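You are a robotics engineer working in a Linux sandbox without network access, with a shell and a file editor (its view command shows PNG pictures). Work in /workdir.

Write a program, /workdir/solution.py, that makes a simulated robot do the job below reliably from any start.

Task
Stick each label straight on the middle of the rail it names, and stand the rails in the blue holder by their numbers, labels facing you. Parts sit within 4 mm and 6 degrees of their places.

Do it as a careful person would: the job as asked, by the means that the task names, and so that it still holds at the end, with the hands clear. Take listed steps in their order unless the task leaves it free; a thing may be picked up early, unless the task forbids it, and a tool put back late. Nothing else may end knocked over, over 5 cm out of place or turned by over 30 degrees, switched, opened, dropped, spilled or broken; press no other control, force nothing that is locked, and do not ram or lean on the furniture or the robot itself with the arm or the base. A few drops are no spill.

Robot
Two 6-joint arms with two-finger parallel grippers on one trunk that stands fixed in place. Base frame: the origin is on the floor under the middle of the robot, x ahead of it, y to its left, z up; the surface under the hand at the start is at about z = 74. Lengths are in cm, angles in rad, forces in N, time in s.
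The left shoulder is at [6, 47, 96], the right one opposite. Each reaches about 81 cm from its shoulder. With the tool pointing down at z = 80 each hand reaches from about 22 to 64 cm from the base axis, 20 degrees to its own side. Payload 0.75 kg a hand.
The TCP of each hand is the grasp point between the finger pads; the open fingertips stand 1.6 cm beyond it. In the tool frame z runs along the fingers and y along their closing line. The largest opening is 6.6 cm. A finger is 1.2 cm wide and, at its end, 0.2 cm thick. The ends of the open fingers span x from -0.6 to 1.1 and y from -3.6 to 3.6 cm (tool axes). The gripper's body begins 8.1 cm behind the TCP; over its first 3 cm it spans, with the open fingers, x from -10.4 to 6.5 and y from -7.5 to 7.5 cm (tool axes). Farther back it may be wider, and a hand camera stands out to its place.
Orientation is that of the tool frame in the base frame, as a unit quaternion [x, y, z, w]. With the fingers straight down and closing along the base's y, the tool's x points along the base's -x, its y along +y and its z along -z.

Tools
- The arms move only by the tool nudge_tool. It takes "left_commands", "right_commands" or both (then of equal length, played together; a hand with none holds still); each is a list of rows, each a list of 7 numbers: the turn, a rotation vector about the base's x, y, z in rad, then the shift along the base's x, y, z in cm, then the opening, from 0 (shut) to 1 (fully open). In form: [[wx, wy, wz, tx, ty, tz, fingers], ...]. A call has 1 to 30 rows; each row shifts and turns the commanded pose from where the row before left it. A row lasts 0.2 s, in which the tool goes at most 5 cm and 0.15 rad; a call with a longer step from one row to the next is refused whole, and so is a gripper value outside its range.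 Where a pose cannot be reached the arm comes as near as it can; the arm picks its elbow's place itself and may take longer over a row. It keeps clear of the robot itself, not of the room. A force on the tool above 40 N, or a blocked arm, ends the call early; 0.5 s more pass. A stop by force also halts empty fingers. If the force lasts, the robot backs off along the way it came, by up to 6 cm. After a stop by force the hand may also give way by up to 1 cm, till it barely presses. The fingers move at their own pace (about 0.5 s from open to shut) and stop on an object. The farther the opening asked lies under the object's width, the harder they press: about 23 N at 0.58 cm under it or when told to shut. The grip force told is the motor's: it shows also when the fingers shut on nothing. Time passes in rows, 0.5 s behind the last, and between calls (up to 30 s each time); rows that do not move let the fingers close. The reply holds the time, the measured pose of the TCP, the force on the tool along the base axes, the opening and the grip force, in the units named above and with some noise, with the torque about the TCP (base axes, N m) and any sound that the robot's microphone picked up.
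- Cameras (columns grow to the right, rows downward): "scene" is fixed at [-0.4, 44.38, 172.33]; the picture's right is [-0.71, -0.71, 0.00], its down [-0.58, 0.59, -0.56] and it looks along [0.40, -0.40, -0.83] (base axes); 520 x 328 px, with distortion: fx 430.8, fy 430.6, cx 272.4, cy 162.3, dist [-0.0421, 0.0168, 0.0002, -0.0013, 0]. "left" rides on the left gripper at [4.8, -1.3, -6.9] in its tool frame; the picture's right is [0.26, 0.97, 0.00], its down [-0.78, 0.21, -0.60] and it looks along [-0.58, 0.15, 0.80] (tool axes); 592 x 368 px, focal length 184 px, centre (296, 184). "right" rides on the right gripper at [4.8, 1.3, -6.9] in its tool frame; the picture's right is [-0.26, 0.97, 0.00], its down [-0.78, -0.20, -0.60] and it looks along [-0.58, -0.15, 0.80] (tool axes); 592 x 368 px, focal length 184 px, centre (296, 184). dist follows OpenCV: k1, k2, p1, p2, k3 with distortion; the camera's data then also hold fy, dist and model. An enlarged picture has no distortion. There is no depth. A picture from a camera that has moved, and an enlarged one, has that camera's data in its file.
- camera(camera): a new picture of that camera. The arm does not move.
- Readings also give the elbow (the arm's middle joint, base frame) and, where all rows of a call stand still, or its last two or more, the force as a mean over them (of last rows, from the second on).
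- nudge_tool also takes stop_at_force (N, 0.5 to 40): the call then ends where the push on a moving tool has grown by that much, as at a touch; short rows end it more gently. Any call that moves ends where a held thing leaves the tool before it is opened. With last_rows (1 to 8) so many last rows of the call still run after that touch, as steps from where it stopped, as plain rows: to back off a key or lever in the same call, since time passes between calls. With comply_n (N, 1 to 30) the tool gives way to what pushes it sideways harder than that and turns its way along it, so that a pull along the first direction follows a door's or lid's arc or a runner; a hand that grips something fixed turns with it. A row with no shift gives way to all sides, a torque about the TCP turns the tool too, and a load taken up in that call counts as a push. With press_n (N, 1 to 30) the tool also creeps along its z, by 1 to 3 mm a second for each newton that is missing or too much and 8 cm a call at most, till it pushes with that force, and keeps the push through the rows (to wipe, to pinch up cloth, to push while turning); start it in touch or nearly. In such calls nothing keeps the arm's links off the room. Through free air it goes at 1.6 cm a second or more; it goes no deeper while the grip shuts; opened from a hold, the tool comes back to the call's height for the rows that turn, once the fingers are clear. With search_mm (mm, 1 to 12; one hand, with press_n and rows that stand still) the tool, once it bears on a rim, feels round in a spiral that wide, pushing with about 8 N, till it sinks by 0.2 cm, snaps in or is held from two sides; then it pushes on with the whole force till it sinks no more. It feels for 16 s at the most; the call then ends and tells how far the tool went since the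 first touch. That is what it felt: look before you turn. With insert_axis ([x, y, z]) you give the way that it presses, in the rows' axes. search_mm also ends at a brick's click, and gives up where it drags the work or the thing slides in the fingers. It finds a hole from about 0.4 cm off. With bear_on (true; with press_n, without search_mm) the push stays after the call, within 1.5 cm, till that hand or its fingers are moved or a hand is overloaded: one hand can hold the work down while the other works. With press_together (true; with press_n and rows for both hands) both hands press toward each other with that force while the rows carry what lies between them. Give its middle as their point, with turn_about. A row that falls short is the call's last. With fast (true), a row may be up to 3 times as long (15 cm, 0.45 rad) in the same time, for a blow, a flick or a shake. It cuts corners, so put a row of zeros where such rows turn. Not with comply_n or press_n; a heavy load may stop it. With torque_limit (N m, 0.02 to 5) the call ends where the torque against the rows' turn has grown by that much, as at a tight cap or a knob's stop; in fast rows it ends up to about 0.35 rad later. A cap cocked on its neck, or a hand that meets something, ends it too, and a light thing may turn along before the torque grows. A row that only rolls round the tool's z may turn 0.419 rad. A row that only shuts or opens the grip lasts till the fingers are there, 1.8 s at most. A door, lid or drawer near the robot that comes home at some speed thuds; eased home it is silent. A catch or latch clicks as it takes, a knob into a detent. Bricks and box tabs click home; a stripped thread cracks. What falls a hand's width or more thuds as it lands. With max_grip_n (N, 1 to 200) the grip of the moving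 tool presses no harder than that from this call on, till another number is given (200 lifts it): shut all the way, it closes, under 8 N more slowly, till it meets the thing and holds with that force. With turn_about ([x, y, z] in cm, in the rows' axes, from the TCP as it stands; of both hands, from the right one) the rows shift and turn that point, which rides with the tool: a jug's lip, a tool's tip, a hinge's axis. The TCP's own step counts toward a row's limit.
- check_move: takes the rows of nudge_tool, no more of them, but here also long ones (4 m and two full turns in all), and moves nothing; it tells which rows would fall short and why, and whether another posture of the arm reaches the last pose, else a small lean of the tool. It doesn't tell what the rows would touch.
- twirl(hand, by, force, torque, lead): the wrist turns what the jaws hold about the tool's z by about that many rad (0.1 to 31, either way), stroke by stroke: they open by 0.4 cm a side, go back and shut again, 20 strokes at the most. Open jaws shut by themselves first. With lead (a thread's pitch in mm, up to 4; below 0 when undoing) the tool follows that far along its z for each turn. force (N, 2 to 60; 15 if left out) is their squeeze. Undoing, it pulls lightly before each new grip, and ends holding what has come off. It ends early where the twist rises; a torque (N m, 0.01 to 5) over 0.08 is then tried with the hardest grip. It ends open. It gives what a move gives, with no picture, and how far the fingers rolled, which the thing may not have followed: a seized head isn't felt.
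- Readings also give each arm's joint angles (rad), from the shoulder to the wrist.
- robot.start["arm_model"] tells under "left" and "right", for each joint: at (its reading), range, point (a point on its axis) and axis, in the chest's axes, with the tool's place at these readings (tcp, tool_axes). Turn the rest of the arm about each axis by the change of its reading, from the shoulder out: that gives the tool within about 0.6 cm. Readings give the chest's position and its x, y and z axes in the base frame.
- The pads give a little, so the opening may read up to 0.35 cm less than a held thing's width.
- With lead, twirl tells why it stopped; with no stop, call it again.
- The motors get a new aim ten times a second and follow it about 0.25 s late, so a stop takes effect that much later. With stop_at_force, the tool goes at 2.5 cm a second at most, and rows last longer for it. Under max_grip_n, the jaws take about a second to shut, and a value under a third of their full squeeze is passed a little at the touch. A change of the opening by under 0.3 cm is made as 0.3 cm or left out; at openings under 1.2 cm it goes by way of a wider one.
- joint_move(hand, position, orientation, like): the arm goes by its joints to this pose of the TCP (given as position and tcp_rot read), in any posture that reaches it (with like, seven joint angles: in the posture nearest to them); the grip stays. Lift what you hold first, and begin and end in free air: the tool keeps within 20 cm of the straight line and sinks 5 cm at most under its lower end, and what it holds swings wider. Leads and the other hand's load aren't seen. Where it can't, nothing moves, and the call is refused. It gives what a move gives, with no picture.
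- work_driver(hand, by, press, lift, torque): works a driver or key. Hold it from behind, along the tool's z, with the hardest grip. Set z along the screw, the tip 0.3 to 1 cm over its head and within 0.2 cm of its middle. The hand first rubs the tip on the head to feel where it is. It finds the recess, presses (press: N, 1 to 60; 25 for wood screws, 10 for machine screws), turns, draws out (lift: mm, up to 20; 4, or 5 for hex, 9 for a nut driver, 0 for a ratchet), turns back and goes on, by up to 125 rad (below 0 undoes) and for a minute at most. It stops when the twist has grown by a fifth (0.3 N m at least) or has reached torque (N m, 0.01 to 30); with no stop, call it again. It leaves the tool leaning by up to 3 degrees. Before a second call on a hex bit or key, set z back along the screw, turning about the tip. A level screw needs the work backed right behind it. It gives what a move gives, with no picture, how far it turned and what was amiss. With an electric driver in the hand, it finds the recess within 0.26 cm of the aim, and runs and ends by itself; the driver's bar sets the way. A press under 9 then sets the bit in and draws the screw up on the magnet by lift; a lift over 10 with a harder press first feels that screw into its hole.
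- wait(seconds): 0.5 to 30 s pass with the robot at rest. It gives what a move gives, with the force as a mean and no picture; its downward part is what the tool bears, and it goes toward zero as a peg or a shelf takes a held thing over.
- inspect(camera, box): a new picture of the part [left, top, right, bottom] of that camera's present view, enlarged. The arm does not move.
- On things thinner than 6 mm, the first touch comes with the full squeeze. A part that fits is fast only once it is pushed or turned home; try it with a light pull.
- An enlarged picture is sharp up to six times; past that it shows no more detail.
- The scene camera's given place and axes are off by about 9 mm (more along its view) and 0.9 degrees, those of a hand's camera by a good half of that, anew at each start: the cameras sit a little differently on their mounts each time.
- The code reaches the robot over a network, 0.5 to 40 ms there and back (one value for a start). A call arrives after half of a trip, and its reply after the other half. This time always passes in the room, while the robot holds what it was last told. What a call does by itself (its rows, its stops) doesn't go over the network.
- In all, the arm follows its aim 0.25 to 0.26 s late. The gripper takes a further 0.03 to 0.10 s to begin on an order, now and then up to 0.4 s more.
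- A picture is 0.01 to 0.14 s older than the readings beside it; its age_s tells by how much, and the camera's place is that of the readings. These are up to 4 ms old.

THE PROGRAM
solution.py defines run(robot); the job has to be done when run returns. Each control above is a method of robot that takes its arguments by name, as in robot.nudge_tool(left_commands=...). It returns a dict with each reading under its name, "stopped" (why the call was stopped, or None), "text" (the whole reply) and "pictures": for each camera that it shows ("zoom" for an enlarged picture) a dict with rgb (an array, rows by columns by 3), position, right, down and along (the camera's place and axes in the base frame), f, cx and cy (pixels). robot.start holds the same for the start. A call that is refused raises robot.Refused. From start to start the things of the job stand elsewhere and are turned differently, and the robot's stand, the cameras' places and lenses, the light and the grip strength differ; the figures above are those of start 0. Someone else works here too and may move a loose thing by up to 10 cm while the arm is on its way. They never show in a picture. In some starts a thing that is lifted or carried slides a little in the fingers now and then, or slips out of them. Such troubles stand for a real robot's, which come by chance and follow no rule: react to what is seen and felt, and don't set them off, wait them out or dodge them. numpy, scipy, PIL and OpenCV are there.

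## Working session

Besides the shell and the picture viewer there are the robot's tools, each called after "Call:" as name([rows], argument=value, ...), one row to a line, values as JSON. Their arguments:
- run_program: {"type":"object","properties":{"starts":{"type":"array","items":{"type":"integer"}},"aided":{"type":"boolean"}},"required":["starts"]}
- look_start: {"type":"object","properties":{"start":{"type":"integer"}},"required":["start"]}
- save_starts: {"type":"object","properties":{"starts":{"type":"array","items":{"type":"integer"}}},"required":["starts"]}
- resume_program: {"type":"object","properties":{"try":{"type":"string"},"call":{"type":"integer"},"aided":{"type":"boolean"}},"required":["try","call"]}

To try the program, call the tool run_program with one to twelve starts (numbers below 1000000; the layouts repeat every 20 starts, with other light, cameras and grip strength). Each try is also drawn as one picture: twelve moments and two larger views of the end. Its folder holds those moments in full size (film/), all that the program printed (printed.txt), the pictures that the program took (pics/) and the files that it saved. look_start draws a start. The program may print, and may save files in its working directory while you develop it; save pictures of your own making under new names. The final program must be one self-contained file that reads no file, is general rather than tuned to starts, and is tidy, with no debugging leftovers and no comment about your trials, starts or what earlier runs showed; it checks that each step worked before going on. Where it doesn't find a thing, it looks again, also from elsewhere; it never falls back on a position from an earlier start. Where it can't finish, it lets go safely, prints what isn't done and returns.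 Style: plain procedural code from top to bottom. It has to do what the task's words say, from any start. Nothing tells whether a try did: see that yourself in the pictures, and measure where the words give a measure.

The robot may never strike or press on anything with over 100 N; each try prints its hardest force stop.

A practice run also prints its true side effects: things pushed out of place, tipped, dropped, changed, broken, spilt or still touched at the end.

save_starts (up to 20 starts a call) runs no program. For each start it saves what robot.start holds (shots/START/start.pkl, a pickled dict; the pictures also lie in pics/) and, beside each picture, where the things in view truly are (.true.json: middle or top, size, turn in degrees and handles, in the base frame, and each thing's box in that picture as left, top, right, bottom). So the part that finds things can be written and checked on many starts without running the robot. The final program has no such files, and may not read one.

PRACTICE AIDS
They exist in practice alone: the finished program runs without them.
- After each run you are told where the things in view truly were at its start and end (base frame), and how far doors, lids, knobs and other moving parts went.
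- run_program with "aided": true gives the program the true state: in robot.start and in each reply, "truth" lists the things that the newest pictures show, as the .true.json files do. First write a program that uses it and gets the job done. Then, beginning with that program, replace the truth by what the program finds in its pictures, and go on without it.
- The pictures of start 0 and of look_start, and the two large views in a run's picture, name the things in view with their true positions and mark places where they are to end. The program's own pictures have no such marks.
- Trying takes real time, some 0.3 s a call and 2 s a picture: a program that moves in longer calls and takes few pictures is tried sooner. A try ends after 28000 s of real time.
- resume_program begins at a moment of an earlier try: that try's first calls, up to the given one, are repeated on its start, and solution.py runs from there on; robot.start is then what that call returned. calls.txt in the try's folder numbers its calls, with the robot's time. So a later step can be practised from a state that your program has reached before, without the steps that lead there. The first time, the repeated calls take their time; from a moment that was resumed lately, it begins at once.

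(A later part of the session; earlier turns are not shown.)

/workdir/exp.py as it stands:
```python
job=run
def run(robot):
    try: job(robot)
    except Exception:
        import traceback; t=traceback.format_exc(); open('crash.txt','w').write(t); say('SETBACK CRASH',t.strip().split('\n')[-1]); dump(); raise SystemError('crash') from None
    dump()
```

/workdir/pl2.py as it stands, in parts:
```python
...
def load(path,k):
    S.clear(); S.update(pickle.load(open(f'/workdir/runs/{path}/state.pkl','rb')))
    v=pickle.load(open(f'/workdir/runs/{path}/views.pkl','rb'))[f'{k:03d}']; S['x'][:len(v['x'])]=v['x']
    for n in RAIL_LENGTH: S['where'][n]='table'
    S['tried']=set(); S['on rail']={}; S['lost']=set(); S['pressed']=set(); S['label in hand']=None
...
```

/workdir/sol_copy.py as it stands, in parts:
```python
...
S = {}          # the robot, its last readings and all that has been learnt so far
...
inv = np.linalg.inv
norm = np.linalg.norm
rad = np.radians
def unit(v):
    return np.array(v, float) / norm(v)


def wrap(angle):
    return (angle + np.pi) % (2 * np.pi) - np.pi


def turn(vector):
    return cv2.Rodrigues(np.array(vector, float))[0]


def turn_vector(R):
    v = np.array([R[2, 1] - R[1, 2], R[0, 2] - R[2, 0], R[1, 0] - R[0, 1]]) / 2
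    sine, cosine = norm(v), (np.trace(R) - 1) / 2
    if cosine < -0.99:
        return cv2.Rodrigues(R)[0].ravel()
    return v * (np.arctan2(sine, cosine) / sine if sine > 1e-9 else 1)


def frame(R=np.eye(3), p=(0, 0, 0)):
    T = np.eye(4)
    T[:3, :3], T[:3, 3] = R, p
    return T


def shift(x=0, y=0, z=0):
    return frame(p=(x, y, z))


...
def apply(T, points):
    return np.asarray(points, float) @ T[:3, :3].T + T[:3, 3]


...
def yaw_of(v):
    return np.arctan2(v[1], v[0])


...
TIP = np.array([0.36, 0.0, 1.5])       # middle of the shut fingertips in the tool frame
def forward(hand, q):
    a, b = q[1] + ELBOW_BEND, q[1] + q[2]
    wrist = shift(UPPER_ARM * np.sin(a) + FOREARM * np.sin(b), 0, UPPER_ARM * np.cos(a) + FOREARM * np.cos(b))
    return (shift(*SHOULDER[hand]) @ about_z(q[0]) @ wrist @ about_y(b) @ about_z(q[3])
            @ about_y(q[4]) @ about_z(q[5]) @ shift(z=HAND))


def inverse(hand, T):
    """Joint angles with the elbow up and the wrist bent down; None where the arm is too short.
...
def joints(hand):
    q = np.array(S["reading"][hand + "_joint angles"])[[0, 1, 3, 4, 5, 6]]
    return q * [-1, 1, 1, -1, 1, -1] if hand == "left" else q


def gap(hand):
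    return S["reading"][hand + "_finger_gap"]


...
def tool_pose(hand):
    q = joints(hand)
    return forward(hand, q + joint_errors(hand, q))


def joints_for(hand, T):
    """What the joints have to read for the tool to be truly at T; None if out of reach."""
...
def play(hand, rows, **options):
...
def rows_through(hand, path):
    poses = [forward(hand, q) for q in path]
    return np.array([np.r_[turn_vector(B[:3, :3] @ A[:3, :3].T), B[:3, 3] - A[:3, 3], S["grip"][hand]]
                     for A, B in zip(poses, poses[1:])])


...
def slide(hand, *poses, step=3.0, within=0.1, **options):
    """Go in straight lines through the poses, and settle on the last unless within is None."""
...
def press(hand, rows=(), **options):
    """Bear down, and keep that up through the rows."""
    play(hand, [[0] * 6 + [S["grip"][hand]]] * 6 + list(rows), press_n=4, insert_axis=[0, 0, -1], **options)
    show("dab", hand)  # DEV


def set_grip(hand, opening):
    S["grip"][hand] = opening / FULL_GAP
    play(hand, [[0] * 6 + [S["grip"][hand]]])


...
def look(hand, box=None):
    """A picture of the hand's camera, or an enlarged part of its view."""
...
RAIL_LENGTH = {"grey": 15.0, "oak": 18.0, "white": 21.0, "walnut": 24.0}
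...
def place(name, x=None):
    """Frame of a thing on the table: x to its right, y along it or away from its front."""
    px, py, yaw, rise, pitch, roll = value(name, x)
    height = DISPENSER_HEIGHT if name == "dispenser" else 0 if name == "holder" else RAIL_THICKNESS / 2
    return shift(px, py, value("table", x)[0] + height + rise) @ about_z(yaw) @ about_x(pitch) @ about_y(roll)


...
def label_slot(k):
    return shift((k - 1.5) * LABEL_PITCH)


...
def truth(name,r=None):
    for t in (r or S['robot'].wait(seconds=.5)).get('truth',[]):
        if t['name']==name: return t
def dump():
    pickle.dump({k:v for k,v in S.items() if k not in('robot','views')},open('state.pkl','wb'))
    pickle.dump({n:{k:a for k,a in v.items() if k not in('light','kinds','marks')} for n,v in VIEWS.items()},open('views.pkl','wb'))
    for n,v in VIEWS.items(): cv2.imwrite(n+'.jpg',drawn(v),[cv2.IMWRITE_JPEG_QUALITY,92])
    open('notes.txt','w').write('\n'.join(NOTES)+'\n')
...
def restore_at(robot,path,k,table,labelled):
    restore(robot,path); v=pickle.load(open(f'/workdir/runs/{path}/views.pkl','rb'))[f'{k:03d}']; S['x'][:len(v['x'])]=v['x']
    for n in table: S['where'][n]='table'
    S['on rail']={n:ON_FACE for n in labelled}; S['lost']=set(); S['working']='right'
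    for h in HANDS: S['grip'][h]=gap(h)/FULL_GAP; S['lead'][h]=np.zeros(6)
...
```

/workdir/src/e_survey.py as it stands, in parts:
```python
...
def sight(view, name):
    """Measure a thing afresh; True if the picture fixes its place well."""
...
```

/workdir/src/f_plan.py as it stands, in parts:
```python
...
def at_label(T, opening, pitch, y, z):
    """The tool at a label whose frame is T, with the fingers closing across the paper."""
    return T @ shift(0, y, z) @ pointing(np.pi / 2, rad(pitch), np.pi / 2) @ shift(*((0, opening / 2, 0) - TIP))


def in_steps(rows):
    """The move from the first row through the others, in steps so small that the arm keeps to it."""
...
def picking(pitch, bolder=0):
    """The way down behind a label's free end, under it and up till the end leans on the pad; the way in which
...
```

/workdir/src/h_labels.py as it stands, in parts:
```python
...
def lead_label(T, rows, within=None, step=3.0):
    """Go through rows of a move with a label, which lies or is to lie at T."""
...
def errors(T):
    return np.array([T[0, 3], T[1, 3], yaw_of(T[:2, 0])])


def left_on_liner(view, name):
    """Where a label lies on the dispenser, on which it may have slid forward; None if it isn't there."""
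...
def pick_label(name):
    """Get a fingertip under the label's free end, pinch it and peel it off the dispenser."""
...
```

```bash
cd /workdir && cat > an61.py <<'E'
exec(open('an60.py').read().split('rows=[]')[0])
for P in (50,55,60,65,70,75,80):
    A=[]
    for run,st,p,a in R:
        if p!=P: continue
        H=.6 if run=='173' else .9
        c,s=np.cos(np.radians(p)),np.sin(np.radians(p))
        u=lambda b:np.array([2-2*np.cos(np.radians(b))+H*c,2*np.sin(np.radians(b))-H*s])
        e=a[1:,:2]/100-np.array([u(20)]+[u(max(p-30,25))]*(len(a)-2))
        A.append(np.c_[e@[s,c],e@[-c,s]])
    if not A: continue
    n=max(set(map(len,A)),key=list(map(len,A)).count); A=np.array([a for a in A if len(a)==n])*100
    print(P,len(A),'normal',*['%.0f±%.0f'%x for x in zip(A[...,0].mean(0),A[...,0].std(0))],'| up',*['%.0f±%.0f'%x for x in zip(A[...,1].mean(0),A[...,1].std(0))])
E
python3 an61.py; for f in an4?.py an5?.py; do echo "$f: $(head -c 200 $f | tr '\n' ' ')"; done | cut -c1-190 | head -12
```

```text
166 ['173', '177', '178', '179']
50 11 normal -4±15 4±10 13±14 6±11 0±9 68±14 | up 1±13 1±11 -1±12 -1±10 -0±8 6±10
55 50 normal -6±12 -1±11 18±13 8±9 -0±9 63±27 | up -0±13 1±11 -2±9 -0±9 1±9 12±13
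60 5 normal -8±7 0±8 27±13 7±15 4±9 67±18 | up -11±13 -5±4 3±4 -2±2 -0±3 15±11
65 18 normal -6±15 6±16 23±20 9±11 -2±11 -1±12 62±15 | up -9±18 5±11 5±7 2±8 2±8 4±11 21±13
70 41 normal 2±17 9±10 18±15 9±9 5±11 -1±11 -4±11 56±16 | up 1±17 7±13 8±11 5±13 6±11 5±13 4±12 19±13
75 39 normal -2±17 9±15 21±17 12±8 6±11 -3±13 -2±11 -1±10 50±17 | up 3±15 8±14 12±13 10±14 7±12 9±14 6±12 7±14 15±16
80 2 normal -18±2 9±4 29±12 12±4 -5±5 4±4 -2±8 -7±8 -6±7 49±8 | up 8±1 13±3 5±7 12±1 7±4 9±7 10±4 6±6 -2±3 5±7
an40.py: from off import * def fresh(run):     V=load(run); keep=dict(S); m=S['mount']     S.clear(); S.update({"reading":keep['reading'],"x": np.zeros(0), "P": np.zeros((0, 0)),"on liner": 
an41.py: from off import * V=load('096_start192'); print([(k,V[k]['gap']) for k in V if 110<=int(k)<=120 or 150<=int(k)<=155]) 
an42.py: from off import * V=load('089_start120'); name='walnut' T, obstacles, everything = place(name), room([name]), room() for length, direction in product((2.5, 5, 8), np.array([(1, 0, 0
an43.py: from an40 import * import off, multiprocessing as mp off.say=lambda *a:None def one(run):     try: views,keep=fresh(run)     except Exception as e: return run+' ERR '+str(e)     end
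an44.py: import sys,re,glob,numpy as np seqs=[] for pat in sys.argv[1:]:   for d in sorted(glob.glob(f'runs/{pat}*')):     try: L=open(d+'/log.txt').read().split('\n')     except: continue  
an45.py: import sys,re,glob,numpy as np seqs=[] for pat in sys.argv[1:]:   for d in sorted(glob.glob(f'runs/{pat}*')):     try: L=open(d+'/log.txt').read().split('\n')     except: continue  
an50.py: from off import * V=load('105_start194') ims=[] for k in ('052','053','180','181'):     v=V[k]; S['x'][:len(v['x'])]=v['x']; hand=v['hand']; P0=S['P'].copy()     if k<'100': S['wher
an51.py: from off import * V=load('105_start194') print(joints('left'), S['reading']['text'][:600]) for T in S['way']: print(joints_for('left',T@inv(in_hand())).round(2),(T@inv(in_hand()))[:
an52.py: from off import * import re for d in sorted(glob.glob('runs/105*'))+sorted(glob.glob('runs/096*')):     V=load(d[5:]); out={}     for l in open(d+'/log.txt'):         m=re.match(r'\
an53.py: from off import * V=load('105_start194') for k in (21,45,60,67,69,75,76,78,79,110,150,172):     v=V[f'{k:03d}']; S['x'][:len(v['x'])]=v['x']; name='oak'; S['where']={name:'table'}  
an54.py: from off import * E=[] for d in sorted(glob.glob('runs/105*'))[2:3]:     V=load(d[5:])     for hand,ks in (('right',range(1,10,2)),('left',range(11,20,2))):         old=value(hand+'
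```

```bash
cd /workdir && awk '$2>156 && $2<162' runs/179_start281/calls.txt | tr '\n' ';'; cat mk.sh; cat > exp_p2.py <<'E'
def setup(robot,path,k):
    restore_at(robot,path,k,list(RAIL_LENGTH),[]); S['on liner']={n:label_slot(k) for n,k in (('white',0),('grey',1),('walnut',2),('oak',3))}; S['label in hand']=None; S['missed']={}; S['pressed']=set(); S['true']=set()
def lab(name,T):
    t=truth(name+' rail label'); 
    return t and (apply(inv(T),t['centre']).round(2).tolist(),round(t['foot_top_z'][1]-81.6,1),t['tilt'],round(np.degrees(wrap(rad(t['yaw'])-yaw_of(T[:2,0])))))
E
cat exp_p2.py - > exp.py <<'E'
def run(robot):
    setup(robot,'179_start281',29); name='grey'; T=place('dispenser')@S['on liner'][name]
    old=play
    C=[forward('right',joints('right'))]
    def play2(hand,rows,**o):
        for r in rows: C[0]=frame(turn(r[:3])@C[0][:3,:3],C[0][:3,3]+r[3:6])
        return old(hand,rows,**o)
    globals()['play']=play2
    w,_=picking(80); A=shift(z=3)@T
    for rep in range(2):
        set_grip('right',w[0][0]); lead_label(A,w[1:2],.15); lead_label(A,in_steps(w[1:3]))
        for row in w[3:]+[None]:
            if row: lead_label(A,[row],step=.4); q=joints_for('right',at_label(A,*row))
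            else: set_grip('right',0)
            j=joints('right'); g=gap('right'); c=inverse('right',C[0])
            if rep: S['reading']=robot.wait(seconds=1)
            f=lambda v:' '.join('%3.0f'%x for x in v*1000)
            print('%.1f %.2f'%(row[0] if row else 0,g),'q',f(q-joints_for('right',at_label(A,*w[2]))),'| err',f(j-q),'| cmd-j',f(c-j),'| creep',f(joints('right')-j))
        print()
E
bash mk.sh
```

```text
89 156.2 s nudge_tool;90 157.0 s nudge_tool;91 157.0 s check_move;92 157.1 s check_move;93 157.8 s nudge_tool;94 159.3 s nudge_tool;95 159.4 s camera;96 160.4 s nudge_tool;97 161.2 s nudge_tool;98 161.3 s camera;cd /workdir; cat src/[a-z]_*.py src/dev.py exp.py > solution.py; python3 -m py_compile solution.py
```

Call:
resume_program(try="179_start281", call=94, aided=true)

```text
start 281: the program ran to its end; ended at 203 s after 41 calls; force stops 0; side effects: none; picture: runs/180_start281/film.png
truly, at the start (base frame, cm): walnut rail middle [38.5, -2.7, 74.9], turned -75.0 degrees; walnut rail label middle [25.1, -53.8, 81.6], turned -116.0 degrees; white rail middle [42.3, 23.5, 74.9], turned 79.0 degrees; white rail label middle [30.2, -43.0, 81.6], turned -116.0 degrees; oak rail middle [32.8, 8.7, 74.9], turned -95.0 degrees; oak rail label middle [22.5, -59.2, 81.6], turned -116.0 degrees; grey rail middle [26.2, -26.7, 74.9], turned -3.0 degrees; grey rail label middle [27.6, -48.4, 81.6], turned -116.0 degrees; labelling leaflet middle [67.6, -30.3, 87.3], turned -98.0 degrees; part label dispenser middle [30.1, -52.9, 77.7], turned -116.0 degrees
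truly, at the end (base frame, cm): walnut rail middle [38.5, -2.7, 74.9], turned -75.0 degrees; walnut rail label middle [25.1, -53.8, 81.6], turned -116.0 degrees; white rail middle [42.3, 23.5, 74.9], turned 79.0 degrees; white rail label middle [30.2, -43.0, 81.6], turned -116.0 degrees; oak rail middle [32.8, 8.7, 74.9], turned -95.0 degrees; oak rail label middle [22.5, -59.2, 81.6], turned -116.0 degrees; grey rail middle [27.8, -20.8, 74.9], turned 0.0 degrees; grey rail label middle [27.6, -48.4, 81.6], turned -116.0 degrees; part label dispenser middle [30.1, -52.9, 77.7], turned -116.0 degrees; labelling leaflet middle [67.6, -30.3, 87.3], turned -98.0 degrees
-6  -8  -1  13 | creep   0   0   0   0   0   0
3.6 3.60 q -20 -12 -42  12  51 -33 | err  -2  -1  -3  -0   3   5 | cmd-j   1  -7  -2  -4  -2   2 | creep   0   0   0   0   0   0
3.2 3.20 q -15 -17 -36  11  51 -28 | err  -2   2  -5   1  -4  -1 | cmd-j   5 -10  11  -8  -3   5 | creep   0   0   0   0   0   0
2.8 2.81 q -10 -23 -30  10  52 -22 | err  -4   2  -5   4   3  -4 | cmd-j   9 -11  15 -15  -1  12 | creep   0   0   0   0   0   0
2.4 2.40 q  -5 -29 -24   9  52 -16 | err  -7  -3   3   5   0 -14 | cmd-j  17  -6  12 -20  -7  26 | creep   0   0   0   0   0   0
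2.0 2.00 q  -0 -35 -18   8  52 -10 | err   7  -7   6  -8  -3  13 | cmd-j   9  -2   9 -11   0  12 | creep   0   0   0   0   0   0
1.6 1.59 q   5 -41 -12   7  53  -4 | err   4  -1  -0  -6  -1   9 | cmd-j   5   1   9  -5   2   4 | creep   0   0   0   0   0   0
1.2 1.20 q  10 -47  -7   5  53   2 | err  -1   5  -1   2  -1 -11 | cmd-j   8 -14  15  -7  -3  15 | creep   0   0   0   0   0   0
0.8 0.80 q  16 -52  -1   4  54   8 | err   0  -3   2   1  -2  -5 | cmd-j  10  -9  12 -13   3  20 | creep   0   0   0   0   0   0
0.0 0.00 q  16 -52  -1   4  54   8 | err   0  -3   2   1  -2  -5 | cmd-j  10  -9  12 -13   3  20 | creep   0   0   0   0   0   0

3.6 3.60 q  -5  -4 -10   3  13  -9 | err  -7  -7   3   6  -3 -14 | cmd-j  11  -4  -4 -13   4  18 | creep   0   0   0   0   2   0
3.6 3.60 q -20 -12 -42  12  51 -33 | err  -9   1   1   4  -4 -16 | cmd-j  14  -1  -4 -15   5  27 | creep   0   0  -2   0   2   0
3.2 3.20 q -15 -17 -36  11  51 -28 | err  -2   5  -7   1  -0   2 | cmd-j  16 -16  16 -15   2  25 | creep   0   0   0   0   0   0
2.8 2.81 q -10 -23 -30  10  52 -22 | err  10  -2  -1  -1  -0  16 | cmd-j   7 -13  16 -14  -2  12 | creep   0   0   1   0   0   0
2.4 2.40 q  -5 -29 -24   9  52 -16 | err   5  -3  -0   0  -1   7 | cmd-j   2 -12  15 -12  -2   5 | creep   0   0   0   0   0   0
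2.0 2.00 q  -0 -35 -18   8  52 -10 | err   2  -2   1   1  -1   6 | cmd-j   2 -12  14 -12  -2   3 | creep   0   0   0   0   0   0
1.6 1.59 q   5 -41 -12   7  53  -4 | err   6   1  -2  -6   1   5 | cmd-j   1 -15  17  -8   1   2 | creep   0  -2   0   0   0   0
1.2 1.20 q  10 -47  -7   5  53   2 | err   4  -0   1  -7  -1   6 | cmd-j   0 -12  15  -1   0  -2 | creep   0   0   0   0   0   0
0.8 0.80 q  16 -52  -1   4  54   8 | err  -2   4   0   1  -2  -3 | cmd-j   3 -16  15  -2   4   3 | creep   0   0   0   0   0   0
0.0 0.00 q  16 -52  -1   4  54   8 | err   2   2   2   1  -2  -0 | cmd-j  -1 -14  13  -2   4   0 | creep   0   0   0   0   0   0
```

```bash
cd /workdir && cat exp_p2.py - > exp.py <<'E'
def run(robot):
    setup(robot,'179_start281',29)
    slide('right',shift(6,0,5)@tool_pose('right'),within=None)
    g=S['grip']['right']
    def test(tag,v,rows,N=10,fn=None):
        play('right',[[0,0,0,*(unit(v)*1.5),g]]); out=[]; J=[]
        for k in range(N):
            j=joints('right'); A=forward('right',j); play('right',[[0,0,0,*(np.array(v)/rows),g]]*rows); B=forward('right',joints('right'))
            out.append(np.r_[(B[:3,3]-A[:3,3]-v)*100,1000*turn_vector(B[:3,:3]@A[:3,:3].T)])
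        o=np.array(out); print(tag,v,rows,'mean',o.mean(0).round(0),'sd',o.std(0).round(0),'y',o[:,1].round(0))
    test('A',(0,.2,0),1); test('A',(0,-.2,0),1); test('B',(0,.2,0),10); test('B',(0,-.2,0),25); test('C',(0,.002,0),1); test('C',(0,-.03,0),1); test('E',(0,1,0),1); test('E',(0,-1,0),5)
    test('F',(0,0,.2),1); test('F',(.2,0,0),1); test('F',(0,0,-.2),1); test('F',(-.2,0,0),1)
E
bash mk.sh
```

```text
(no output)
```

Call:
resume_program(try="179_start281", call=94, aided=false)

```text
start 281: the program ran to its end; ended at 332 s after 135 calls; force stops 0; side effects: none; picture: runs/181_start281/film.png
truly, at the start (base frame, cm): walnut rail middle [38.5, -2.7, 74.9], turned -75.0 degrees; walnut rail label middle [25.1, -53.8, 81.6], turned -116.0 degrees; white rail middle [42.3, 23.5, 74.9], turned 79.0 degrees; white rail label middle [30.2, -43.0, 81.6], turned -116.0 degrees; oak rail middle [32.8, 8.7, 74.9], turned -95.0 degrees; oak rail label middle [22.5, -59.2, 81.6], turned -116.0 degrees; grey rail middle [26.2, -26.7, 74.9], turned -3.0 degrees; grey rail label middle [27.6, -48.4, 81.6], turned -116.0 degrees; labelling leaflet middle [67.6, -30.3, 87.3], turned -98.0 degrees; part label dispenser middle [30.1, -52.9, 77.7], turned -116.0 degrees
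truly, at the end (base frame, cm): walnut rail middle [38.5, -2.7, 74.9], turned -75.0 degrees; walnut rail label middle [25.1, -53.8, 81.6], turned -116.0 degrees; white rail middle [42.3, 23.5, 74.9], turned 79.0 degrees; white rail label middle [30.2, -43.0, 81.6], turned -116.0 degrees; oak rail middle [32.8, 8.7, 74.9], turned -95.0 degrees; oak rail label middle [22.5, -59.2, 81.6], turned -116.0 degrees; grey rail middle [27.8, -20.8, 74.9], turned 0.0 degrees; grey rail label middle [27.6, -48.4, 81.6], turned -116.0 degrees; part label dispenser middle [30.1, -52.9, 77.7], turned -116.0 degrees; labelling leaflet middle [67.6, -30.3, 87.3], turned -98.0 degrees
A (0, 0.2, 0) 1 mean [-1. -1.  1. -0.  0. -0.] sd [3. 4. 4. 1. 1. 1.] y [-3. -1.  4. -0. -6.  7. -0. -2.  1. -6.]
A (0, -0.2, 0) 1 mean [ 2.  0. -0.  0. -0.  0.] sd [2. 6. 0. 1. 1. 1.] y [  7.  -3.  -5.  -4.  -1.   6.   3. -13.   4.   5.]
B (0, 0.2, 0) 10 mean [-2. -1.  0. -0. -0. -0.] sd [2. 5. 2. 1. 2. 1.] y [-10.  -3.  -0.  -2.  -7.   3.  -0.  -0.   2.   7.]
B (0, -0.2, 0) 25 mean [ 1. -4.  1.  0. -0.  0.] sd [2. 7. 2. 1. 1. 1.] y [ 11. -11.  -7.   5.  -9. -13.   0.  -6.  -8.   0.]
C (0, 0.002, 0) 1 mean [ 0. -0.  0.  0.  0.  0.] sd [0. 0. 0. 0. 0. 0.] y [-0. -0. -0. -0. -0. -0. -0. -0. -0. -0.]
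C (0, -0.03, 0) 1 mean [ 1.  0.  1.  0. -1.  0.] sd [3. 5. 2. 1. 1. 1.] y [  4.   3.  -2. -15.   3.   1.   3.   0.   3.   3.]
E (0, 1, 0) 1 mean [-2. -1.  0. -1.  0. -0.] sd [8. 4. 9. 1. 1. 1.] y [ 0. -4. -1.  2.  3.  6. -0. -8. -5.  2.]
E (0, -1, 0) 5 mean [0. 0. 0. 1. 0. 0.] sd [9. 8. 7. 1. 3. 1.] y [ -4.   5.  -1.   4.  -6.  -1.  13. -11.  13.  -7.]
F (0, 0, 0.2) 1 mean [ 1. -0. -1.  0. -0. -0.] sd [8. 3. 6. 1. 1. 1.] y [ 3. -6. -6. -0. -1.  3. -1. -0. -1.  5.]
F (0.2, 0, 0) 1 mean [-1. -0. -1.  0.  0.  0.] sd [6. 0. 4. 0. 1. 0.] y [-0. -0. -0. -0. -0. -0. -0. -0. -0. -0.]
F (0, 0, -0.2) 1 mean [ 1.  0. -0.  0.  0. -0.] sd [5. 0. 7. 0. 1. 2.] y [0. 1. 1. 0. 0. 0. 0. 0. 1. 0.]
F (-0.2, 0, 0) 1 mean [ 1.  0. -0. -0. -0. -0.] sd [7. 0. 6. 0. 2. 1.] y [0. 1. 0. 0. 0. 0. 0. 0. 0. 0.]
```

```bash
cd /workdir && cat exp_p2.py - > exp.py <<'E'
def run(robot):
    setup(robot,'179_start281',29); out={}
    for tag,mv in (('cramped',shift()),('free',shift(8,4,4))):
        slide('right',mv@tool_pose('right'),within=None)
        q0=joints('right'); c=q0.copy(); L=[]
        for d in [.03]+[-.005]*14+[.005]*14+[-.015]*5+[.015]*5:
            play('right',rows_through('right',[c,c+d])); c=c+d; L.append(np.r_[c-q0,joints('right')-q0])
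        play('right',rows_through('right',[c,q0])); out[tag]=np.array(L)
    pickle.dump(out,open('hy.pkl','wb'))
E
bash mk.sh
```

```text
(no output)
```

Call:
resume_program(try="179_start281", call=94, aided=false)

```text
start 281: the program ran to its end; ended at 222 s after 84 calls; force stops 0; side effects: none; picture: runs/182_start281/film.png
truly, at the start (base frame, cm): walnut rail middle [38.5, -2.7, 74.9], turned -75.0 degrees; walnut rail label middle [25.1, -53.8, 81.6], turned -116.0 degrees; white rail middle [42.3, 23.5, 74.9], turned 79.0 degrees; white rail label middle [30.2, -43.0, 81.6], turned -116.0 degrees; oak rail middle [32.8, 8.7, 74.9], turned -95.0 degrees; oak rail label middle [22.5, -59.2, 81.6], turned -116.0 degrees; grey rail middle [26.2, -26.7, 74.9], turned -3.0 degrees; grey rail label middle [27.6, -48.4, 81.6], turned -116.0 degrees; labelling leaflet middle [67.6, -30.3, 87.3], turned -98.0 degrees; part label dispenser middle [30.1, -52.9, 77.7], turned -116.0 degrees
truly, at the end (base frame, cm): walnut rail middle [38.5, -2.7, 74.9], turned -75.0 degrees; walnut rail label middle [25.1, -53.8, 81.6], turned -116.0 degrees; white rail middle [42.3, 23.5, 74.9], turned 79.0 degrees; white rail label middle [30.2, -43.0, 81.6], turned -116.0 degrees; oak rail middle [32.8, 8.7, 74.9], turned -95.0 degrees; oak rail label middle [22.5, -59.2, 81.6], turned -116.0 degrees; grey rail middle [27.8, -20.8, 74.9], turned 0.0 degrees; grey rail label middle [27.6, -48.4, 81.6], turned -116.0 degrees; part label dispenser middle [30.1, -52.9, 77.7], turned -116.0 degrees; labelling leaflet middle [67.6, -30.3, 87.3], turned -98.0 degrees
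```

```bash
cd /workdir && python3 -c "
import pickle,numpy as np
o=pickle.load(open('runs/182_start281/hy.pkl','rb'))
for t,L in o.items():
    print(t)
    for k in range(6): print(k,*['%3.0f'%x for x in 1000*(L[:,k]-L[:,6+k])])
"
```

```text
cramped
0  11   1   3  -2   0  -2  -1  -5   1  -1   1   3   4  -1  -1   5   9   9  12  12  13   9  -1   2   7   8   8  10  11   8   4   6   2   8  12  10   6  15   8
1   5  -1  -3  -6  -4  -9  -9  -9  -7 -10  -4  -9 -14 -16 -14  -9  -4   1   1   1  -0  -3  -0  -0   1  -1  -3   2   2 -11 -16 -20 -16 -19  -2   2   5  13   9
2  12   7   2  -1  -6  -4  -4  -2  -5  -3  -6  -2   0  -5  -5   0   5   6  11   9   9  14  12  14  17  15  15  11  16   1  -4  -3  -6  -3  13  13  12  10  12
3  -7  -6 -10  -4 -11 -14  -7  -8 -13  -6 -11 -16 -14  -9  -9  -9 -11  -8 -13  -6  -8  -7  -2  -7 -11  -6  -8  -3  -5  -9 -10 -13  -7 -12  -6 -10  -3  -4  -1
4   5  -1  -5  -8  -2  -6   0  -3  -5  -5   1  -2  -4   5   5  10  10  13  10   9  11   7   7   8   3   4   6   4  -3  -3   3   4   5   4   5   2   2  -3   0
5  18   2   9  -4   8   5   2  -3   9  -1   8   8  15   3   2  12  17   8  16  16  21  12   0   8  12  15  13  16  11  11   7  11  -1  14  17  13   7  18  11
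free
0   7   4   3   1   5   5  -0   4   6   1   3   5   3   5  -0   3   5   6   4   6  11   7  10  12   8  10   8   9   7   6  -2  -5  -6  -1   3   8   5   8   6
1   0  -6 -11 -16 -16 -18 -17 -21 -24 -22 -20 -21 -19 -16 -17 -12  -7  -2  -2  -1   1   2  -2  -2  -0  -1  -1   1  -1 -18 -14 -17 -21 -24  -9   3  -0   1   6
2  22  15  12   7   2   0   2   6  10   5   3   0   2  -3   1   6  11  12  12  12  11  11  16  18  14  17  15  17  16   1  -7  -4  -0   1  16  15  18  15  13
3  -1  -6  -8  -4  -7 -10  -3  -7 -12  -3  -8 -13  -7 -12  -8  -3  -0   1   3  -1  -3  -0  -5  -2   2  -0  -1   1   1 -11  -5  -6  -7 -12   2  -4  -3  -6  -1
4  -1  -4  -9 -11   0  -2  -3  -7  -8  -4  -2   1   0  -3  -3   0   3   7   8  10   9   9   4   5   7   6   5   6   4   0   0  -1  -2  -3   2   4   0   5   2
5   5   2   6   1  10   5   1   2  11   0   2  11   5  14   7   5  10   3   1   6  12  10   8  13  10  15   6   9  10  13   1  -1  -4   2   1   7   3   6   4
```

```bash
cd /workdir && cat > an62.py <<'E'
exec(open('an60.py').read().split('rows=[]')[0])
rows=[];F=[]
for run,st,p,a in R:
    c,s=np.cos(np.radians(p)),np.sin(np.radians(p))
    imp=lambda e:p-np.degrees(np.arcsin(np.clip(((2-e[0]/100)*s-e[1]/100*c)/2,-1,1)))
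    for j in range(1,len(a)-2):
        y,z,sh,top,t=a[j]; th=np.arcsin(np.clip((top/10)/2,0,1))
        if t>3 or sh/10-(1-np.cos(th))>.2: break
        y2,z2,sh2,top2,t2=a[j+1]; th2=np.arcsin(np.clip(top2/20,0,1))
        bad=t2>3 or sh2/10-(1-np.cos(th2))>.2
        edge=np.array([2-2*np.cos(th),2*np.sin(th)]); mv=(a[j+1,:2]-a[j,:2])/100; push=2-np.linalg.norm(edge+mv-[2,0])
        rows.append((p,j,imp(a[j+1]),bad))
        if bad and p>=65: print(run,st,p,j,'th %.0f>%.0f push %.2f depth %.2f'%(imp(a[j]),imp(a[j+1]),push,(edge-a[j,:2]/100)@[-c,s]),*['%d,%d,%d'%tuple(e[2:]) for e in a[j:]])
r=np.array(rows)
m=(r[:,0]>=65)&(r[:,1]>=2)
print([f"{a}:{int(r[m&(r[:,2]>=a)&(r[:,2]<a+4),3].sum())}/{(m&(r[:,2]>=a)&(r[:,2]<a+4)).sum()}" for a in range(24,68,4)])
E
python3 an62.py; grep -h "\] depth" runs/173*/log.txt | awk '{print $4}' | sort -n | tr '\n' ' '; echo;  grep -h "\] depth" runs/17[789]*/log.txt | awk '{print $4}' | sort -n | tr '\n' ' '
```

```text
166 ['173', '177', '178', '179']
173 244 75.0 5 th 44>46 push -0.05 depth 0.73 4,16,2 4,20,25 3,19,23 4,20,23 4,21,5
173 245 70.0 3 th 40>46 push -0.07 depth 0.77 3,14,0 2,18,22 2,18,21 2,16,20 -1,17,14 1,18,3
173 246 75.0 6 th 43>38 push 0.05 depth 0.49 3,13,0 19,0,0 19,0,0 19,0,0
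173 248 75.0 2 th 42>45 push -0.09 depth 0.64 4,13,0 4,15,5 4,15,3 4,15,4 3,15,17 4,17,10 4,16,7 5,19,1
173 249 75.0 2 th 42>48 push 0.00 depth 0.61 3,14,0 6,15,15 7,15,15 6,14,14 6,15,14 7,15,15 6,15,13 6,16,2
173 256 75.0 2 th 48>46 push 0.01 depth 0.56 3,14,0 3,18,21 3,19,23 3,19,23 2,17,20 4,17,16 2,18,15 1,19,1
173 260 75.0 7 th 38>44 push -0.01 depth 0.62 2,13,0 4,14,13 7,16,0
177 265 75.0 2 th 47>49 push -0.08 depth 0.68 3,14,0 3,19,23 3,20,25 3,19,19 3,19,19 1,19,17 -1,18,15 0,21,7
177 268 75.0 2 th 45>53 push 0.04 depth 0.66 3,14,0 3,20,24 3,19,23 2,18,22 5,14,14 12,2,2 12,2,2 12,2,2
178 261 75.0 1 th 4>62 push 0.49 depth 0.64 0,2,0 16,0,0 16,0,0 16,0,0 16,0,0 16,0,0 16,0,0 16,0,0 16,0,0
178 261 70.0 2 th 42>52 push 0.08 depth 0.83 3,13,0 3,19,23 1,15,18 2,15,15 1,16,14 2,15,9 6,18,0
178 269 70.0 6 th 37>43 push -0.03 depth 0.89 2,12,0 3,14,11 3,19,2
178 270 75.0 2 th 42>49 push 0.13 depth 0.79 2,13,0 2,19,22 3,19,19 3,19,19 2,19,18 3,18,16 -1,19,16 -1,20,3
178 272 65.0 2 th 29>33 push -0.04 depth 0.90 1,10,0 4,8,8 8,3,2 8,3,2 8,3,2 8,3,2
178 275 65.0 1 th 14>41 push -0.11 depth 1.03 1,5,0 2,15,18 3,17,9 -1,13,6 -1,14,8 -4,14,2 -1,17,3
178 278 70.0 3 th 44>41 push -0.05 depth 0.87 2,13,1 1,14,17 1,15,17 1,14,16 1,14,10 0,19,2
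179 280 75.0 2 th 49>55 push 0.09 depth 0.84 3,14,0 3,20,22 1,20,19 0,18,18 1,19,18 2,19,17 -1,19,16 0,20,4
179 281 75.0 2 th 49>54 push -0.13 depth 1.04 4,16,2 4,21,26 4,20,24 8,16,15 10,2,2 10,2,2 10,2,2 10,2,2
179 281 75.0 2 th 45>52 push 0.08 depth 0.86 3,14,0 3,21,24 3,20,25 2,19,23 1,16,19 1,17,20 1,18,15 3,20,2
179 281 75.0 6 th 38>49 push -0.01 depth 1.01 2,13,0 26,0,0 26,0,0 26,0,0
179 283 70.0 2 th 52>49 push 0.04 depth 0.97 3,16,3 2,19,22 1,17,20 1,15,18 1,15,17 2,17,15 3,18,0
179 296 70.0 1 th 2>44 push 0.31 depth 0.63 0,2,0 8,0,0 8,0,0 8,0,0 8,0,0 8,0,0 8,0,0 8,0,0
179 300 75.0 4 th 44>43 push -0.05 depth 0.92 3,14,0 2,16,19 2,19,22 2,16,19 2,15,11 0,20,2
['24:0/1', '28:0/8', '32:1/36', '36:1/64', '40:3/100', '44:5/101', '48:5/62', '52:5/24', '56:0/1', '60:0/4', '64:0/0']
-6.33 0.03 0.21 0.24 0.24 0.3 0.35 0.36 0.37 0.39 0.4 0.41 0.41 0.41 0.42 0.42 0.45 0.48 0.53 0.54 0.54 0.54 0.55 0.62 0.63 0.63 0.64 0.65 0.65 0.67 0.68 0.69 0.76 0.76 0.77 0.79 0.81 0.81 0.81 0.81 0.82 0.87 0.87 0.96 1.06 1.09 1.11 1.15 
-6.6 -6.24 -5.94 -5.77 -5.75 -5.33 -5.24 -5.15 -4.93 -4.72 -0.11 -0.04 0.1 0.12 0.18 0.22 0.25 0.26 0.27 0.3 0.35 0.37 0.4 0.4 0.41 0.43 0.43 0.44 0.45 0.48 0.48 0.49 0.51 0.51 0.54 0.54 0.57 0.57 0.58 0.64 0.64 0.66 0.66 0.67 0.68 0.68 0.69 0.69 0.7 0.71 0.72 0.72 0.74 0.74 0.75 0.76 0.77 0.77 0.8 0.81 0.83 0.83 0.83 0.84 0.84 0.85 0.86 0.86 0.87 0.88 0.89 0.89 0.89 0.9 0.91 0.91 0.92 0.92 0.93 0.95 0.95 0.97 0.98 0.99 0.99 0.99 0.99 1.0 1.0 1.0 1.01 1.01 1.02 1.02 1.03 1.03 1.07 1.07 1.09 1.11 1.12 1.14 1.14 1.14 1.16 1.16 1.16 1.17 1.17 1.23 1.31 1.32 1.32 1.33 1.34 1.51 1.6 1.65 
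```

```bash
cd /workdir && cat exp_p2.py - > exp.py <<'E'
def run(robot):
    setup(robot,'179_start281',29); name='grey'; T=place('dispenser')@S['on liner'][name]
    w,_=picking(80); g=w[0][0]
    set_grip('right',g); lead_label(T,w[1:2],.15); sight(look('right'),'dispenser'); T=place('dispenser')@S['on liner'][name]
    lead_label(T,in_steps(w[1:3])); lead_label(T,w[3:5],step=.4); print(lab(name,T))
    for y in (-1.8,-1.4,-1,-.5):
        lead_label(T,[(g,80,y,.6)]); print(lab(name,T))
    lead_label(T,[(g,80,-3.5,.6),(g,80,-3.5,-.3)],.15); lead_label(T,in_steps([(g,80,-3.5,-.3),(g,80,-.8,-.3)])); lead_label(T,[(g,80,-2,-.3),(g,80,-2,3)]); print('slid',lab(name,T))
    set_grip('right',0); y=lab(name,T)[0][1]
    lead_label(T,[(0,80,y+.4,2)],.15); lead_label(T,[(0,80,y+.4,z) for z in (1.2,.7,.3)]); print('over',lab(name,T))
    press('right',[[0,0,0,*(-T[:3,1]*y/10),0]]*10); print('dragged',lab(name,T),apply(inv(T)@tool_pose('right'),TIP),truth('part label dispenser')['centre'])
    slide('right',shift(z=2)@tool_pose('right'),within=None); print('up',lab(name,T)); dump()
    lead_label(T,[(0,80,0,9)]); v=look('right'); sight(v,'dispenser'); S['on liner'][name]=left_on_liner(v,name); print(errors(S['on liner'][name]),errors(label_slot(1)))
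    try: pick_label(name)
    except Trouble as t: print(t)
    print(lab(name,T)); print(*[l for l in open('log.txt') if 'trace' in l or 'depth' in l])
E
bash mk.sh
```

```text
(no output)
```

Call:
resume_program(try="179_start281", call=94, aided=true)

```text
start 281: the program ran to its end; ended at 234 s after 82 calls; force stops 0; side effects: lb label grey is still touched; picture: runs/183_start281/film.png
truly, at the start (base frame, cm): walnut rail middle [38.5, -2.7, 74.9], turned -75.0 degrees; walnut rail label middle [25.1, -53.8, 81.6], turned -116.0 degrees; white rail middle [42.3, 23.5, 74.9], turned 79.0 degrees; white rail label middle [30.2, -43.0, 81.6], turned -116.0 degrees; oak rail middle [32.8, 8.7, 74.9], turned -95.0 degrees; oak rail label middle [22.5, -59.2, 81.6], turned -116.0 degrees; grey rail middle [26.2, -26.7, 74.9], turned -3.0 degrees; grey rail label middle [27.6, -48.4, 81.6], turned -116.0 degrees; labelling leaflet middle [67.6, -30.3, 87.3], turned -98.0 degrees; part label dispenser middle [30.1, -52.9, 77.7], turned -116.0 degrees
truly, at the end (base frame, cm): walnut rail middle [38.5, -2.7, 74.9], turned -75.0 degrees; walnut rail label middle [24.9, -53.8, 81.5], turned -115.0 degrees; white rail middle [42.3, 23.5, 74.9], turned 79.0 degrees; white rail label middle [30.0, -42.9, 81.5], turned -115.0 degrees; oak rail middle [32.8, 8.7, 74.9], turned -95.0 degrees; oak rail label middle [22.4, -59.2, 81.5], turned -115.0 degrees; grey rail middle [27.8, -20.8, 74.9], turned 0.0 degrees; grey rail label middle [27.7, -48.3, 89.1], turned -114.0 degrees; part label dispenser middle [30.0, -52.8, 77.7], turned -115.0 degrees; labelling leaflet middle [67.6, -30.3, 87.3], turned -98.0 degrees
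([-0.14, 0.41, 0.6], 1.7, 0, 0)
([-0.14, 0.41, 0.6], 1.7, 0, 0)
([-0.1, 0.54, 0.7], 1.9, 0, 0)
([-0.09, 0.76, 0.7], 2.0, 0, 0)
([-0.08, 1.43, 0.6], 1.8, 0, 0)
slid ([-0.46, -0.08, -0.3], 0.0, 0, 1)
over ([-0.46, -0.08, -0.3], 0.0, 0, 1)
dragged ([-0.46, -0.08, -0.3], 0.0, 0, 1) [0.04  0.245 0.018] [30.1, -52.9, 77.7]
up ([-0.46, -0.08, -0.3], 0.0, 0, 1)
[-2.984 -0.009  0.018] [-3.  0.  0.]
([-0.24, -0.08, 7.3], 10.5, 81, 2)
[230s #4] trace 10,-56|0,2,7 40,-19|2,9,28 108,65|4,16,57 111,73|4,23,23 92,56|3,21,21 95,67|3,23,23 98,70|4,23,22 89,67|2,22,21 82,67|0,22,20 85,62|0,22,18 126,66|2,22,9
 [231s #5] depth 1.44 [ 0.54 -0.11]
```

```bash
cd /workdir && cat exp_p2.py - > exp.py <<'E'
def run(robot):
    setup(robot,'179_start281',29); name='grey'; T=place('dispenser')@S['on liner'][name]
    w,_=picking(80); g=w[0][0]
    set_grip('right',g); lead_label(T,w[1:2],.15); sight(look('right'),'dispenser'); T=place('dispenser')@S['on liner'][name]
    lead_label(T,[(g,80,-3.5,3)]); set_grip('right',0)
    for goal in (2.8,0,4,0):
        y=lab(name,T)[0][1]
        lead_label(T,[(0,80,y+.4,2)],.15); lead_label(T,[(0,80,y+.4,z) for z in (1.2,.7,.3)]); print('over',lab(name,T))
        press('right',[[0,0,0,*(T[:3,1]*(goal-y)/10),0]]*10); print('dragged',lab(name,T),apply(inv(T)@tool_pose('right'),TIP),truth('part label dispenser')['centre'])
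        slide('right',shift(z=2)@tool_pose('right'),within=None); print('up',lab(name,T))
        lead_label(T,[(0,80,0,9)]); v=look('right'); sight(v,'dispenser'); S['on liner'][name]=label_slot(1); S['on liner'][name]=left_on_liner(v,name); print(S['on liner'][name] is not None and errors(S['on liner'][name]),errors(label_slot(1)))
    try: pick_label(name)
    except Trouble as t: print(t)
    print(lab(name,T)); print(*[l for l in open('log.txt') if 'trace' in l or 'depth' in l]); dump()
E
bash mk.sh
```

```text
(no output)
```

Call:
resume_program(try="179_start281", call=94, aided=true)

```text
start 281: the program ran to its end; ended at 251 s after 95 calls; force stops 0; side effects: lb label grey is still touched; picture: runs/184_start281/film.png
truly, at the start (base frame, cm): walnut rail middle [38.5, -2.7, 74.9], turned -75.0 degrees; walnut rail label middle [25.1, -53.8, 81.6], turned -116.0 degrees; white rail middle [42.3, 23.5, 74.9], turned 79.0 degrees; white rail label middle [30.2, -43.0, 81.6], turned -116.0 degrees; oak rail middle [32.8, 8.7, 74.9], turned -95.0 degrees; oak rail label middle [22.5, -59.2, 81.6], turned -116.0 degrees; grey rail middle [26.2, -26.7, 74.9], turned -3.0 degrees; grey rail label middle [27.6, -48.4, 81.6], turned -116.0 degrees; labelling leaflet middle [67.6, -30.3, 87.3], turned -98.0 degrees; part label dispenser middle [30.1, -52.9, 77.7], turned -116.0 degrees
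truly, at the end (base frame, cm): walnut rail middle [38.5, -2.7, 74.9], turned -75.0 degrees; walnut rail label middle [25.1, -53.8, 81.5], turned -116.0 degrees; white rail middle [42.3, 23.5, 74.9], turned 79.0 degrees; white rail label middle [30.2, -43.0, 81.5], turned -116.0 degrees; oak rail middle [32.8, 8.7, 74.9], turned -95.0 degrees; oak rail label middle [22.5, -59.2, 81.5], turned -116.0 degrees; grey rail middle [27.8, -20.8, 74.9], turned 0.0 degrees; grey rail label middle [28.2, -48.8, 88.6], turned -117.0 degrees; part label dispenser middle [30.1, -52.9, 77.7], turned -116.0 degrees; labelling leaflet middle [67.6, -30.3, 87.3], turned -98.0 degrees
over ([-0.11, -0.14, -0.2], 0.0, 0, 0)
dragged ([-0.15, -0.05, -0.3], 0.0, 0, 0) [0.062 2.588 0.007] [30.1, -52.9, 77.7]
up ([-0.15, -0.05, -0.3], 0.0, 0, 0)
[-3.019  0.028 -0.009] [-3.  0.  0.]
over ([-0.15, -0.05, -0.3], 0.0, 0, 0)
dragged ([-0.15, -0.05, -0.3], 0.0, 0, 0) [0.042 0.31  0.002] [30.1, -52.9, 77.7]
up ([-0.15, -0.05, -0.3], 0.0, 0, 0)
[-3.013  0.034 -0.   ] [-3.  0.  0.]
over ([-0.15, -0.05, -0.3], 0.0, 0, 0)
dragged ([-0.1, 0.53, -0.3], 0.0, 0, -1) [0.158 4.042 0.096] [30.1, -52.9, 77.7]
up ([-0.1, 0.53, -0.3], 0.0, 0, -1)
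[-2.984  0.628 -0.031] [-3.  0.  0.]
over ([-0.1, 0.53, -0.3], 0.0, 0, -1)
dragged ([-0.1, 0.53, -0.3], 0.0, 0, -1) [ 0.104  0.749 -0.008] [30.1, -52.9, 77.7]
up ([-0.1, 0.53, -0.3], 0.0, 0, -1)
[-2.988  0.624 -0.032] [-3.  0.  0.]
([-0.01, 0.58, 6.8], 9.9, 76, -1)
[246s #7] trace 15,-76|0,0,0 39,-12|1,8,0 74,53|4,14,0 100,66|4,16,0 113,70|4,17,0 79,57|4,14,0 94,62|4,15,0 73,57|4,14,0 91,63|4,15,0 160,90|7,19,0
 [248s #8] depth 1.03 [0.17 0.03]
```

```bash
cd /workdir && cat exp_p2.py - > exp.py <<'E'
def run(robot):
    setup(robot,'179_start281',29); name='grey'; T=place('dispenser')@S['on liner'][name]
    w,_=picking(80); g=w[0][0]
    set_grip('right',g); lead_label(T,w[1:2],.15); sight(look('right'),'dispenser'); T=place('dispenser')@S['on liner'][name]
    lead_label(T,[(g,80,-3.5,3)]); set_grip('right',0)
    for p in (80,77,83):
        y=lab(name,T)[0][1]
        lead_label(T,[(0,p,y-3.9,2)],.15); lead_label(T,in_steps([(0,p,y-3.9,.5),(0,p,y-3.9,-.8),(0,p,-1,-.8)])); print('shoved',lab(name,T))
        lead_label(T,[(0,p,-3.9,-.8),(0,p,-3.9,3)]); y=lab(name,T)[0][1]; print('slid',lab(name,T))
        if y<.5: continue
        lead_label(T,[(0,80,y+3.9,2)],.15); lead_label(T,[(0,80,y+3.9,z) for z in (1.2,.7,.3)])
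        press('right',[[0,0,0,*(T[:3,1]*(-y-.7)/10),0]]*10); print('dragged',lab(name,T),apply(inv(T)@tool_pose('right'),TIP),truth('part label dispenser')['centre'])
        slide('right',shift(z=2)@tool_pose('right'),within=None); print('up',lab(name,T))
E
bash mk.sh
```

```text
(no output)
```

Call:
resume_program(try="179_start281", call=94, aided=true)

```text
start 281: the program ran to its end; ended at 232 s after 87 calls; force stops 0; side effects: none; picture: runs/185_start281/film.png
truly, at the start (base frame, cm): walnut rail middle [38.5, -2.7, 74.9], turned -75.0 degrees; walnut rail label middle [25.1, -53.8, 81.6], turned -116.0 degrees; white rail middle [42.3, 23.5, 74.9], turned 79.0 degrees; white rail label middle [30.2, -43.0, 81.6], turned -116.0 degrees; oak rail middle [32.8, 8.7, 74.9], turned -95.0 degrees; oak rail label middle [22.5, -59.2, 81.6], turned -116.0 degrees; grey rail middle [26.2, -26.7, 74.9], turned -3.0 degrees; grey rail label middle [27.6, -48.4, 81.6], turned -116.0 degrees; labelling leaflet middle [67.6, -30.3, 87.3], turned -98.0 degrees; part label dispenser middle [30.1, -52.9, 77.7], turned -116.0 degrees
truly, at the end (base frame, cm): walnut rail middle [38.5, -2.7, 74.9], turned -75.0 degrees; walnut rail label middle [25.1, -53.8, 81.6], turned -116.0 degrees; white rail middle [42.3, 23.5, 74.9], turned 79.0 degrees; white rail label middle [30.2, -43.0, 81.6], turned -116.0 degrees; oak rail middle [32.8, 8.7, 74.9], turned -95.0 degrees; oak rail label middle [22.5, -59.2, 81.6], turned -116.0 degrees; grey rail middle [27.8, -20.8, 74.9], turned 0.0 degrees; grey rail label middle [30.6, -50.0, 81.5], turned -118.0 degrees; part label dispenser middle [30.1, -52.9, 77.7], turned -116.0 degrees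; labelling leaflet middle [67.6, -30.3, 87.3], turned -98.0 degrees
shoved ([-0.07, 0.76, -1.2], 0.0, 0, 0)
slid ([-0.13, -0.04, -0.3], 0.0, 0, 0)
shoved ([-0.08, 0.54, -1.2], 0.0, 0, 0)
slid ([-0.13, -0.04, -0.3], 0.0, 0, 0)
shoved ([-0.11, 1.07, 0.5], 1.6, 57, 0)
slid ([0.06, 3.26, -0.2], 0.1, 2, -2)
dragged ([0.06, 3.26, -0.3], 0.0, 0, -2) [-0.096  3.932 -0.017] [30.1, -52.9, 77.7]
up ([0.06, 3.26, -0.3], 0.0, 0, -2)
```

```bash
cd /workdir && for d in 177_start268 178_start261 179_start296 179_start299 178_start272; do grep -h "\] trace\|\] depth" runs/$d/log.txt | grep -A2 "depth -[4-6]" | tail -2 | cut -c1-230; done
```

```text
[184s #28] trace -2,-75|0,0,0 30,12|1,7,22 72,81|2,17,21 102,99|3,20,24 71,78|2,17,21 79,84|3,18,21 70,80|3,17,21 70,82|3,18,22 85,90|3,19,15 122,107|3,19,2
[186s #29] depth 0.81 [0.11 0.73]
[1081s #162] trace 25,-90|0,0,0 53,-24|1,8,0 82,54|3,13,0 110,71|3,19,23 82,45|1,15,18 81,42|2,15,15 72,42|1,16,14 82,51|2,15,9 152,99|6,18,0
[1082s #163] depth 0.77 [ 0.14 -0.14]
[697s #106] trace 3,-90|0,0,0 54,-12|2,9,28 81,46|3,13,42 93,65|4,18,17 94,40|4,15,14 84,45|2,15,15 66,54|1,16,15 64,28|1,13,6 141,70|5,18,0
[699s #107] depth 1.0 [0.39 0.42]
[882s #140] trace 29,-62|0,1,1 66,-11|0,8,8 79,15|0,10,9 81,8|0,10,10 71,14|0,10,11 61,1|0,9,5 124,52|-4,31,52
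[883s #141] depth 1.07 [ 0.06 -0.24]
[722s #104] trace 23,-84|0,2,1 53,-37|1,6,6 67,10|1,10,9 97,39|4,13,12 71,21|3,11,12 87,34|3,12,6 141,83|5,17,0
[723s #105] depth 0.72 [0.11 0.02]
```

```bash
cd /workdir && cat exp_p2.py - > exp.py <<'E'
def run(robot):
    setup(robot,'179_start281',29); name='grey'; T=place('dispenser')@S['on liner'][name]
    w,_=picking(80); g=w[0][0]
    set_grip('right',g); lead_label(T,w[1:2],.15); sight(look('right'),'dispenser'); T=place('dispenser')@S['on liner'][name]
    lead_label(T,[(g,80,-3.5,3)]); set_grip('right',0)
    for p in (83,84,83):
        y=lab(name,T)[0][1]
        if y<2:
            lead_label(T,[(0,p,y-3.9,2)],.15); lead_label(T,in_steps([(0,p,y-3.9,.5),(0,p,y-3.9,-.8),(0,p,-1,-.8)])); print('shoved',lab(name,T))
            lead_label(T,[(0,p,-3.9,-.8),(0,p,-3.9,3)]); y=lab(name,T)[0][1]; print('slid',lab(name,T))
        if y<.5: continue
        lead_label(T,[(0,80,y+.4,2)],.15); lead_label(T,[(0,80,y+.4,z) for z in (1.2,.7,.3)])
        press('right',[[0,0,0,*(T[:3,1]*(-y)/10),0]]*10); print('dragged',lab(name,T),apply(inv(T)@tool_pose('right'),TIP),truth('part label dispenser')['centre'])
        slide('right',shift(z=2)@tool_pose('right'),within=None); print('up',lab(name,T))
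E
bash mk.sh
```

```text
(no output)
```

Call:
resume_program(try="179_start281", call=94, aided=true)

```text
start 281: the program crashed; ended at 187 s after 35 calls; force stops 0; side effects: none; picture: runs/186_start281/film.png
truly, at the start (base frame, cm): walnut rail middle [38.5, -2.7, 74.9], turned -75.0 degrees; walnut rail label middle [25.1, -53.8, 81.6], turned -116.0 degrees; white rail middle [42.3, 23.5, 74.9], turned 79.0 degrees; white rail label middle [30.2, -43.0, 81.6], turned -116.0 degrees; oak rail middle [32.8, 8.7, 74.9], turned -95.0 degrees; oak rail label middle [22.5, -59.2, 81.6], turned -116.0 degrees; grey rail middle [26.2, -26.7, 74.9], turned -3.0 degrees; grey rail label middle [27.6, -48.4, 81.6], turned -116.0 degrees; labelling leaflet middle [67.6, -30.3, 87.3], turned -98.0 degrees; part label dispenser middle [30.1, -52.9, 77.7], turned -116.0 degrees
truly, at the end (base frame, cm): walnut rail middle [38.5, -2.7, 74.9], turned -75.0 degrees; walnut rail label middle [25.1, -53.8, 81.6], turned -116.0 degrees; white rail middle [42.3, 23.5, 74.9], turned 79.0 degrees; white rail label middle [30.2, -43.0, 81.6], turned -116.0 degrees; oak rail middle [32.8, 8.7, 74.9], turned -95.0 degrees; oak rail label middle [22.5, -59.2, 81.6], turned -116.0 degrees; grey rail middle [27.8, -20.8, 74.9], turned 0.0 degrees; grey rail label middle [23.1, -45.9, 74.0], turned -117.0 degrees; part label dispenser middle [30.1, -52.9, 77.7], turned -116.0 degrees
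shoved ([-0.11, 0.09, 2.3], 5.4, 72, 0)
slid ([-0.41, -5.28, -7.8], -7.5, 180, -1)
Traceback (most recent call last):
  File "solution.py", line 2190, in run
    lead_label(T,[(0,p,y-3.9,2)],.15); lead_label(T,in_steps([(0,p,y-3.9,.5),(0,p,y-3.9,-.8),(0,p,-1,-.8)])); print('shoved',lab(name,T))
    ~~~~~~~~~~^^^^^^^^^^^^^^^^^^^^^^^
  File "solution.py", line 1657, in lead_label
    if slide("right", at_label(T, *row), within=within, step=step, opening=row[0]):
       ~~~~~^^^^^^^^^^^^^^^^^^^^^^^^^^^^^^^^^^^^^^^^^^^^^^^^^^^^^^^^^^^^^^^^^^^^^^
  File "solution.py", line 308, in slide
    settle(hand, path[-1], within)
    ~~~~~~^^^^^^^^^^^^^^^^^^^^^^^^
  File "solution.py", line 285, in settle
    raise Trouble(f"the {hand} arm is held back")
<run_path>.Trouble: the right arm is held back
```

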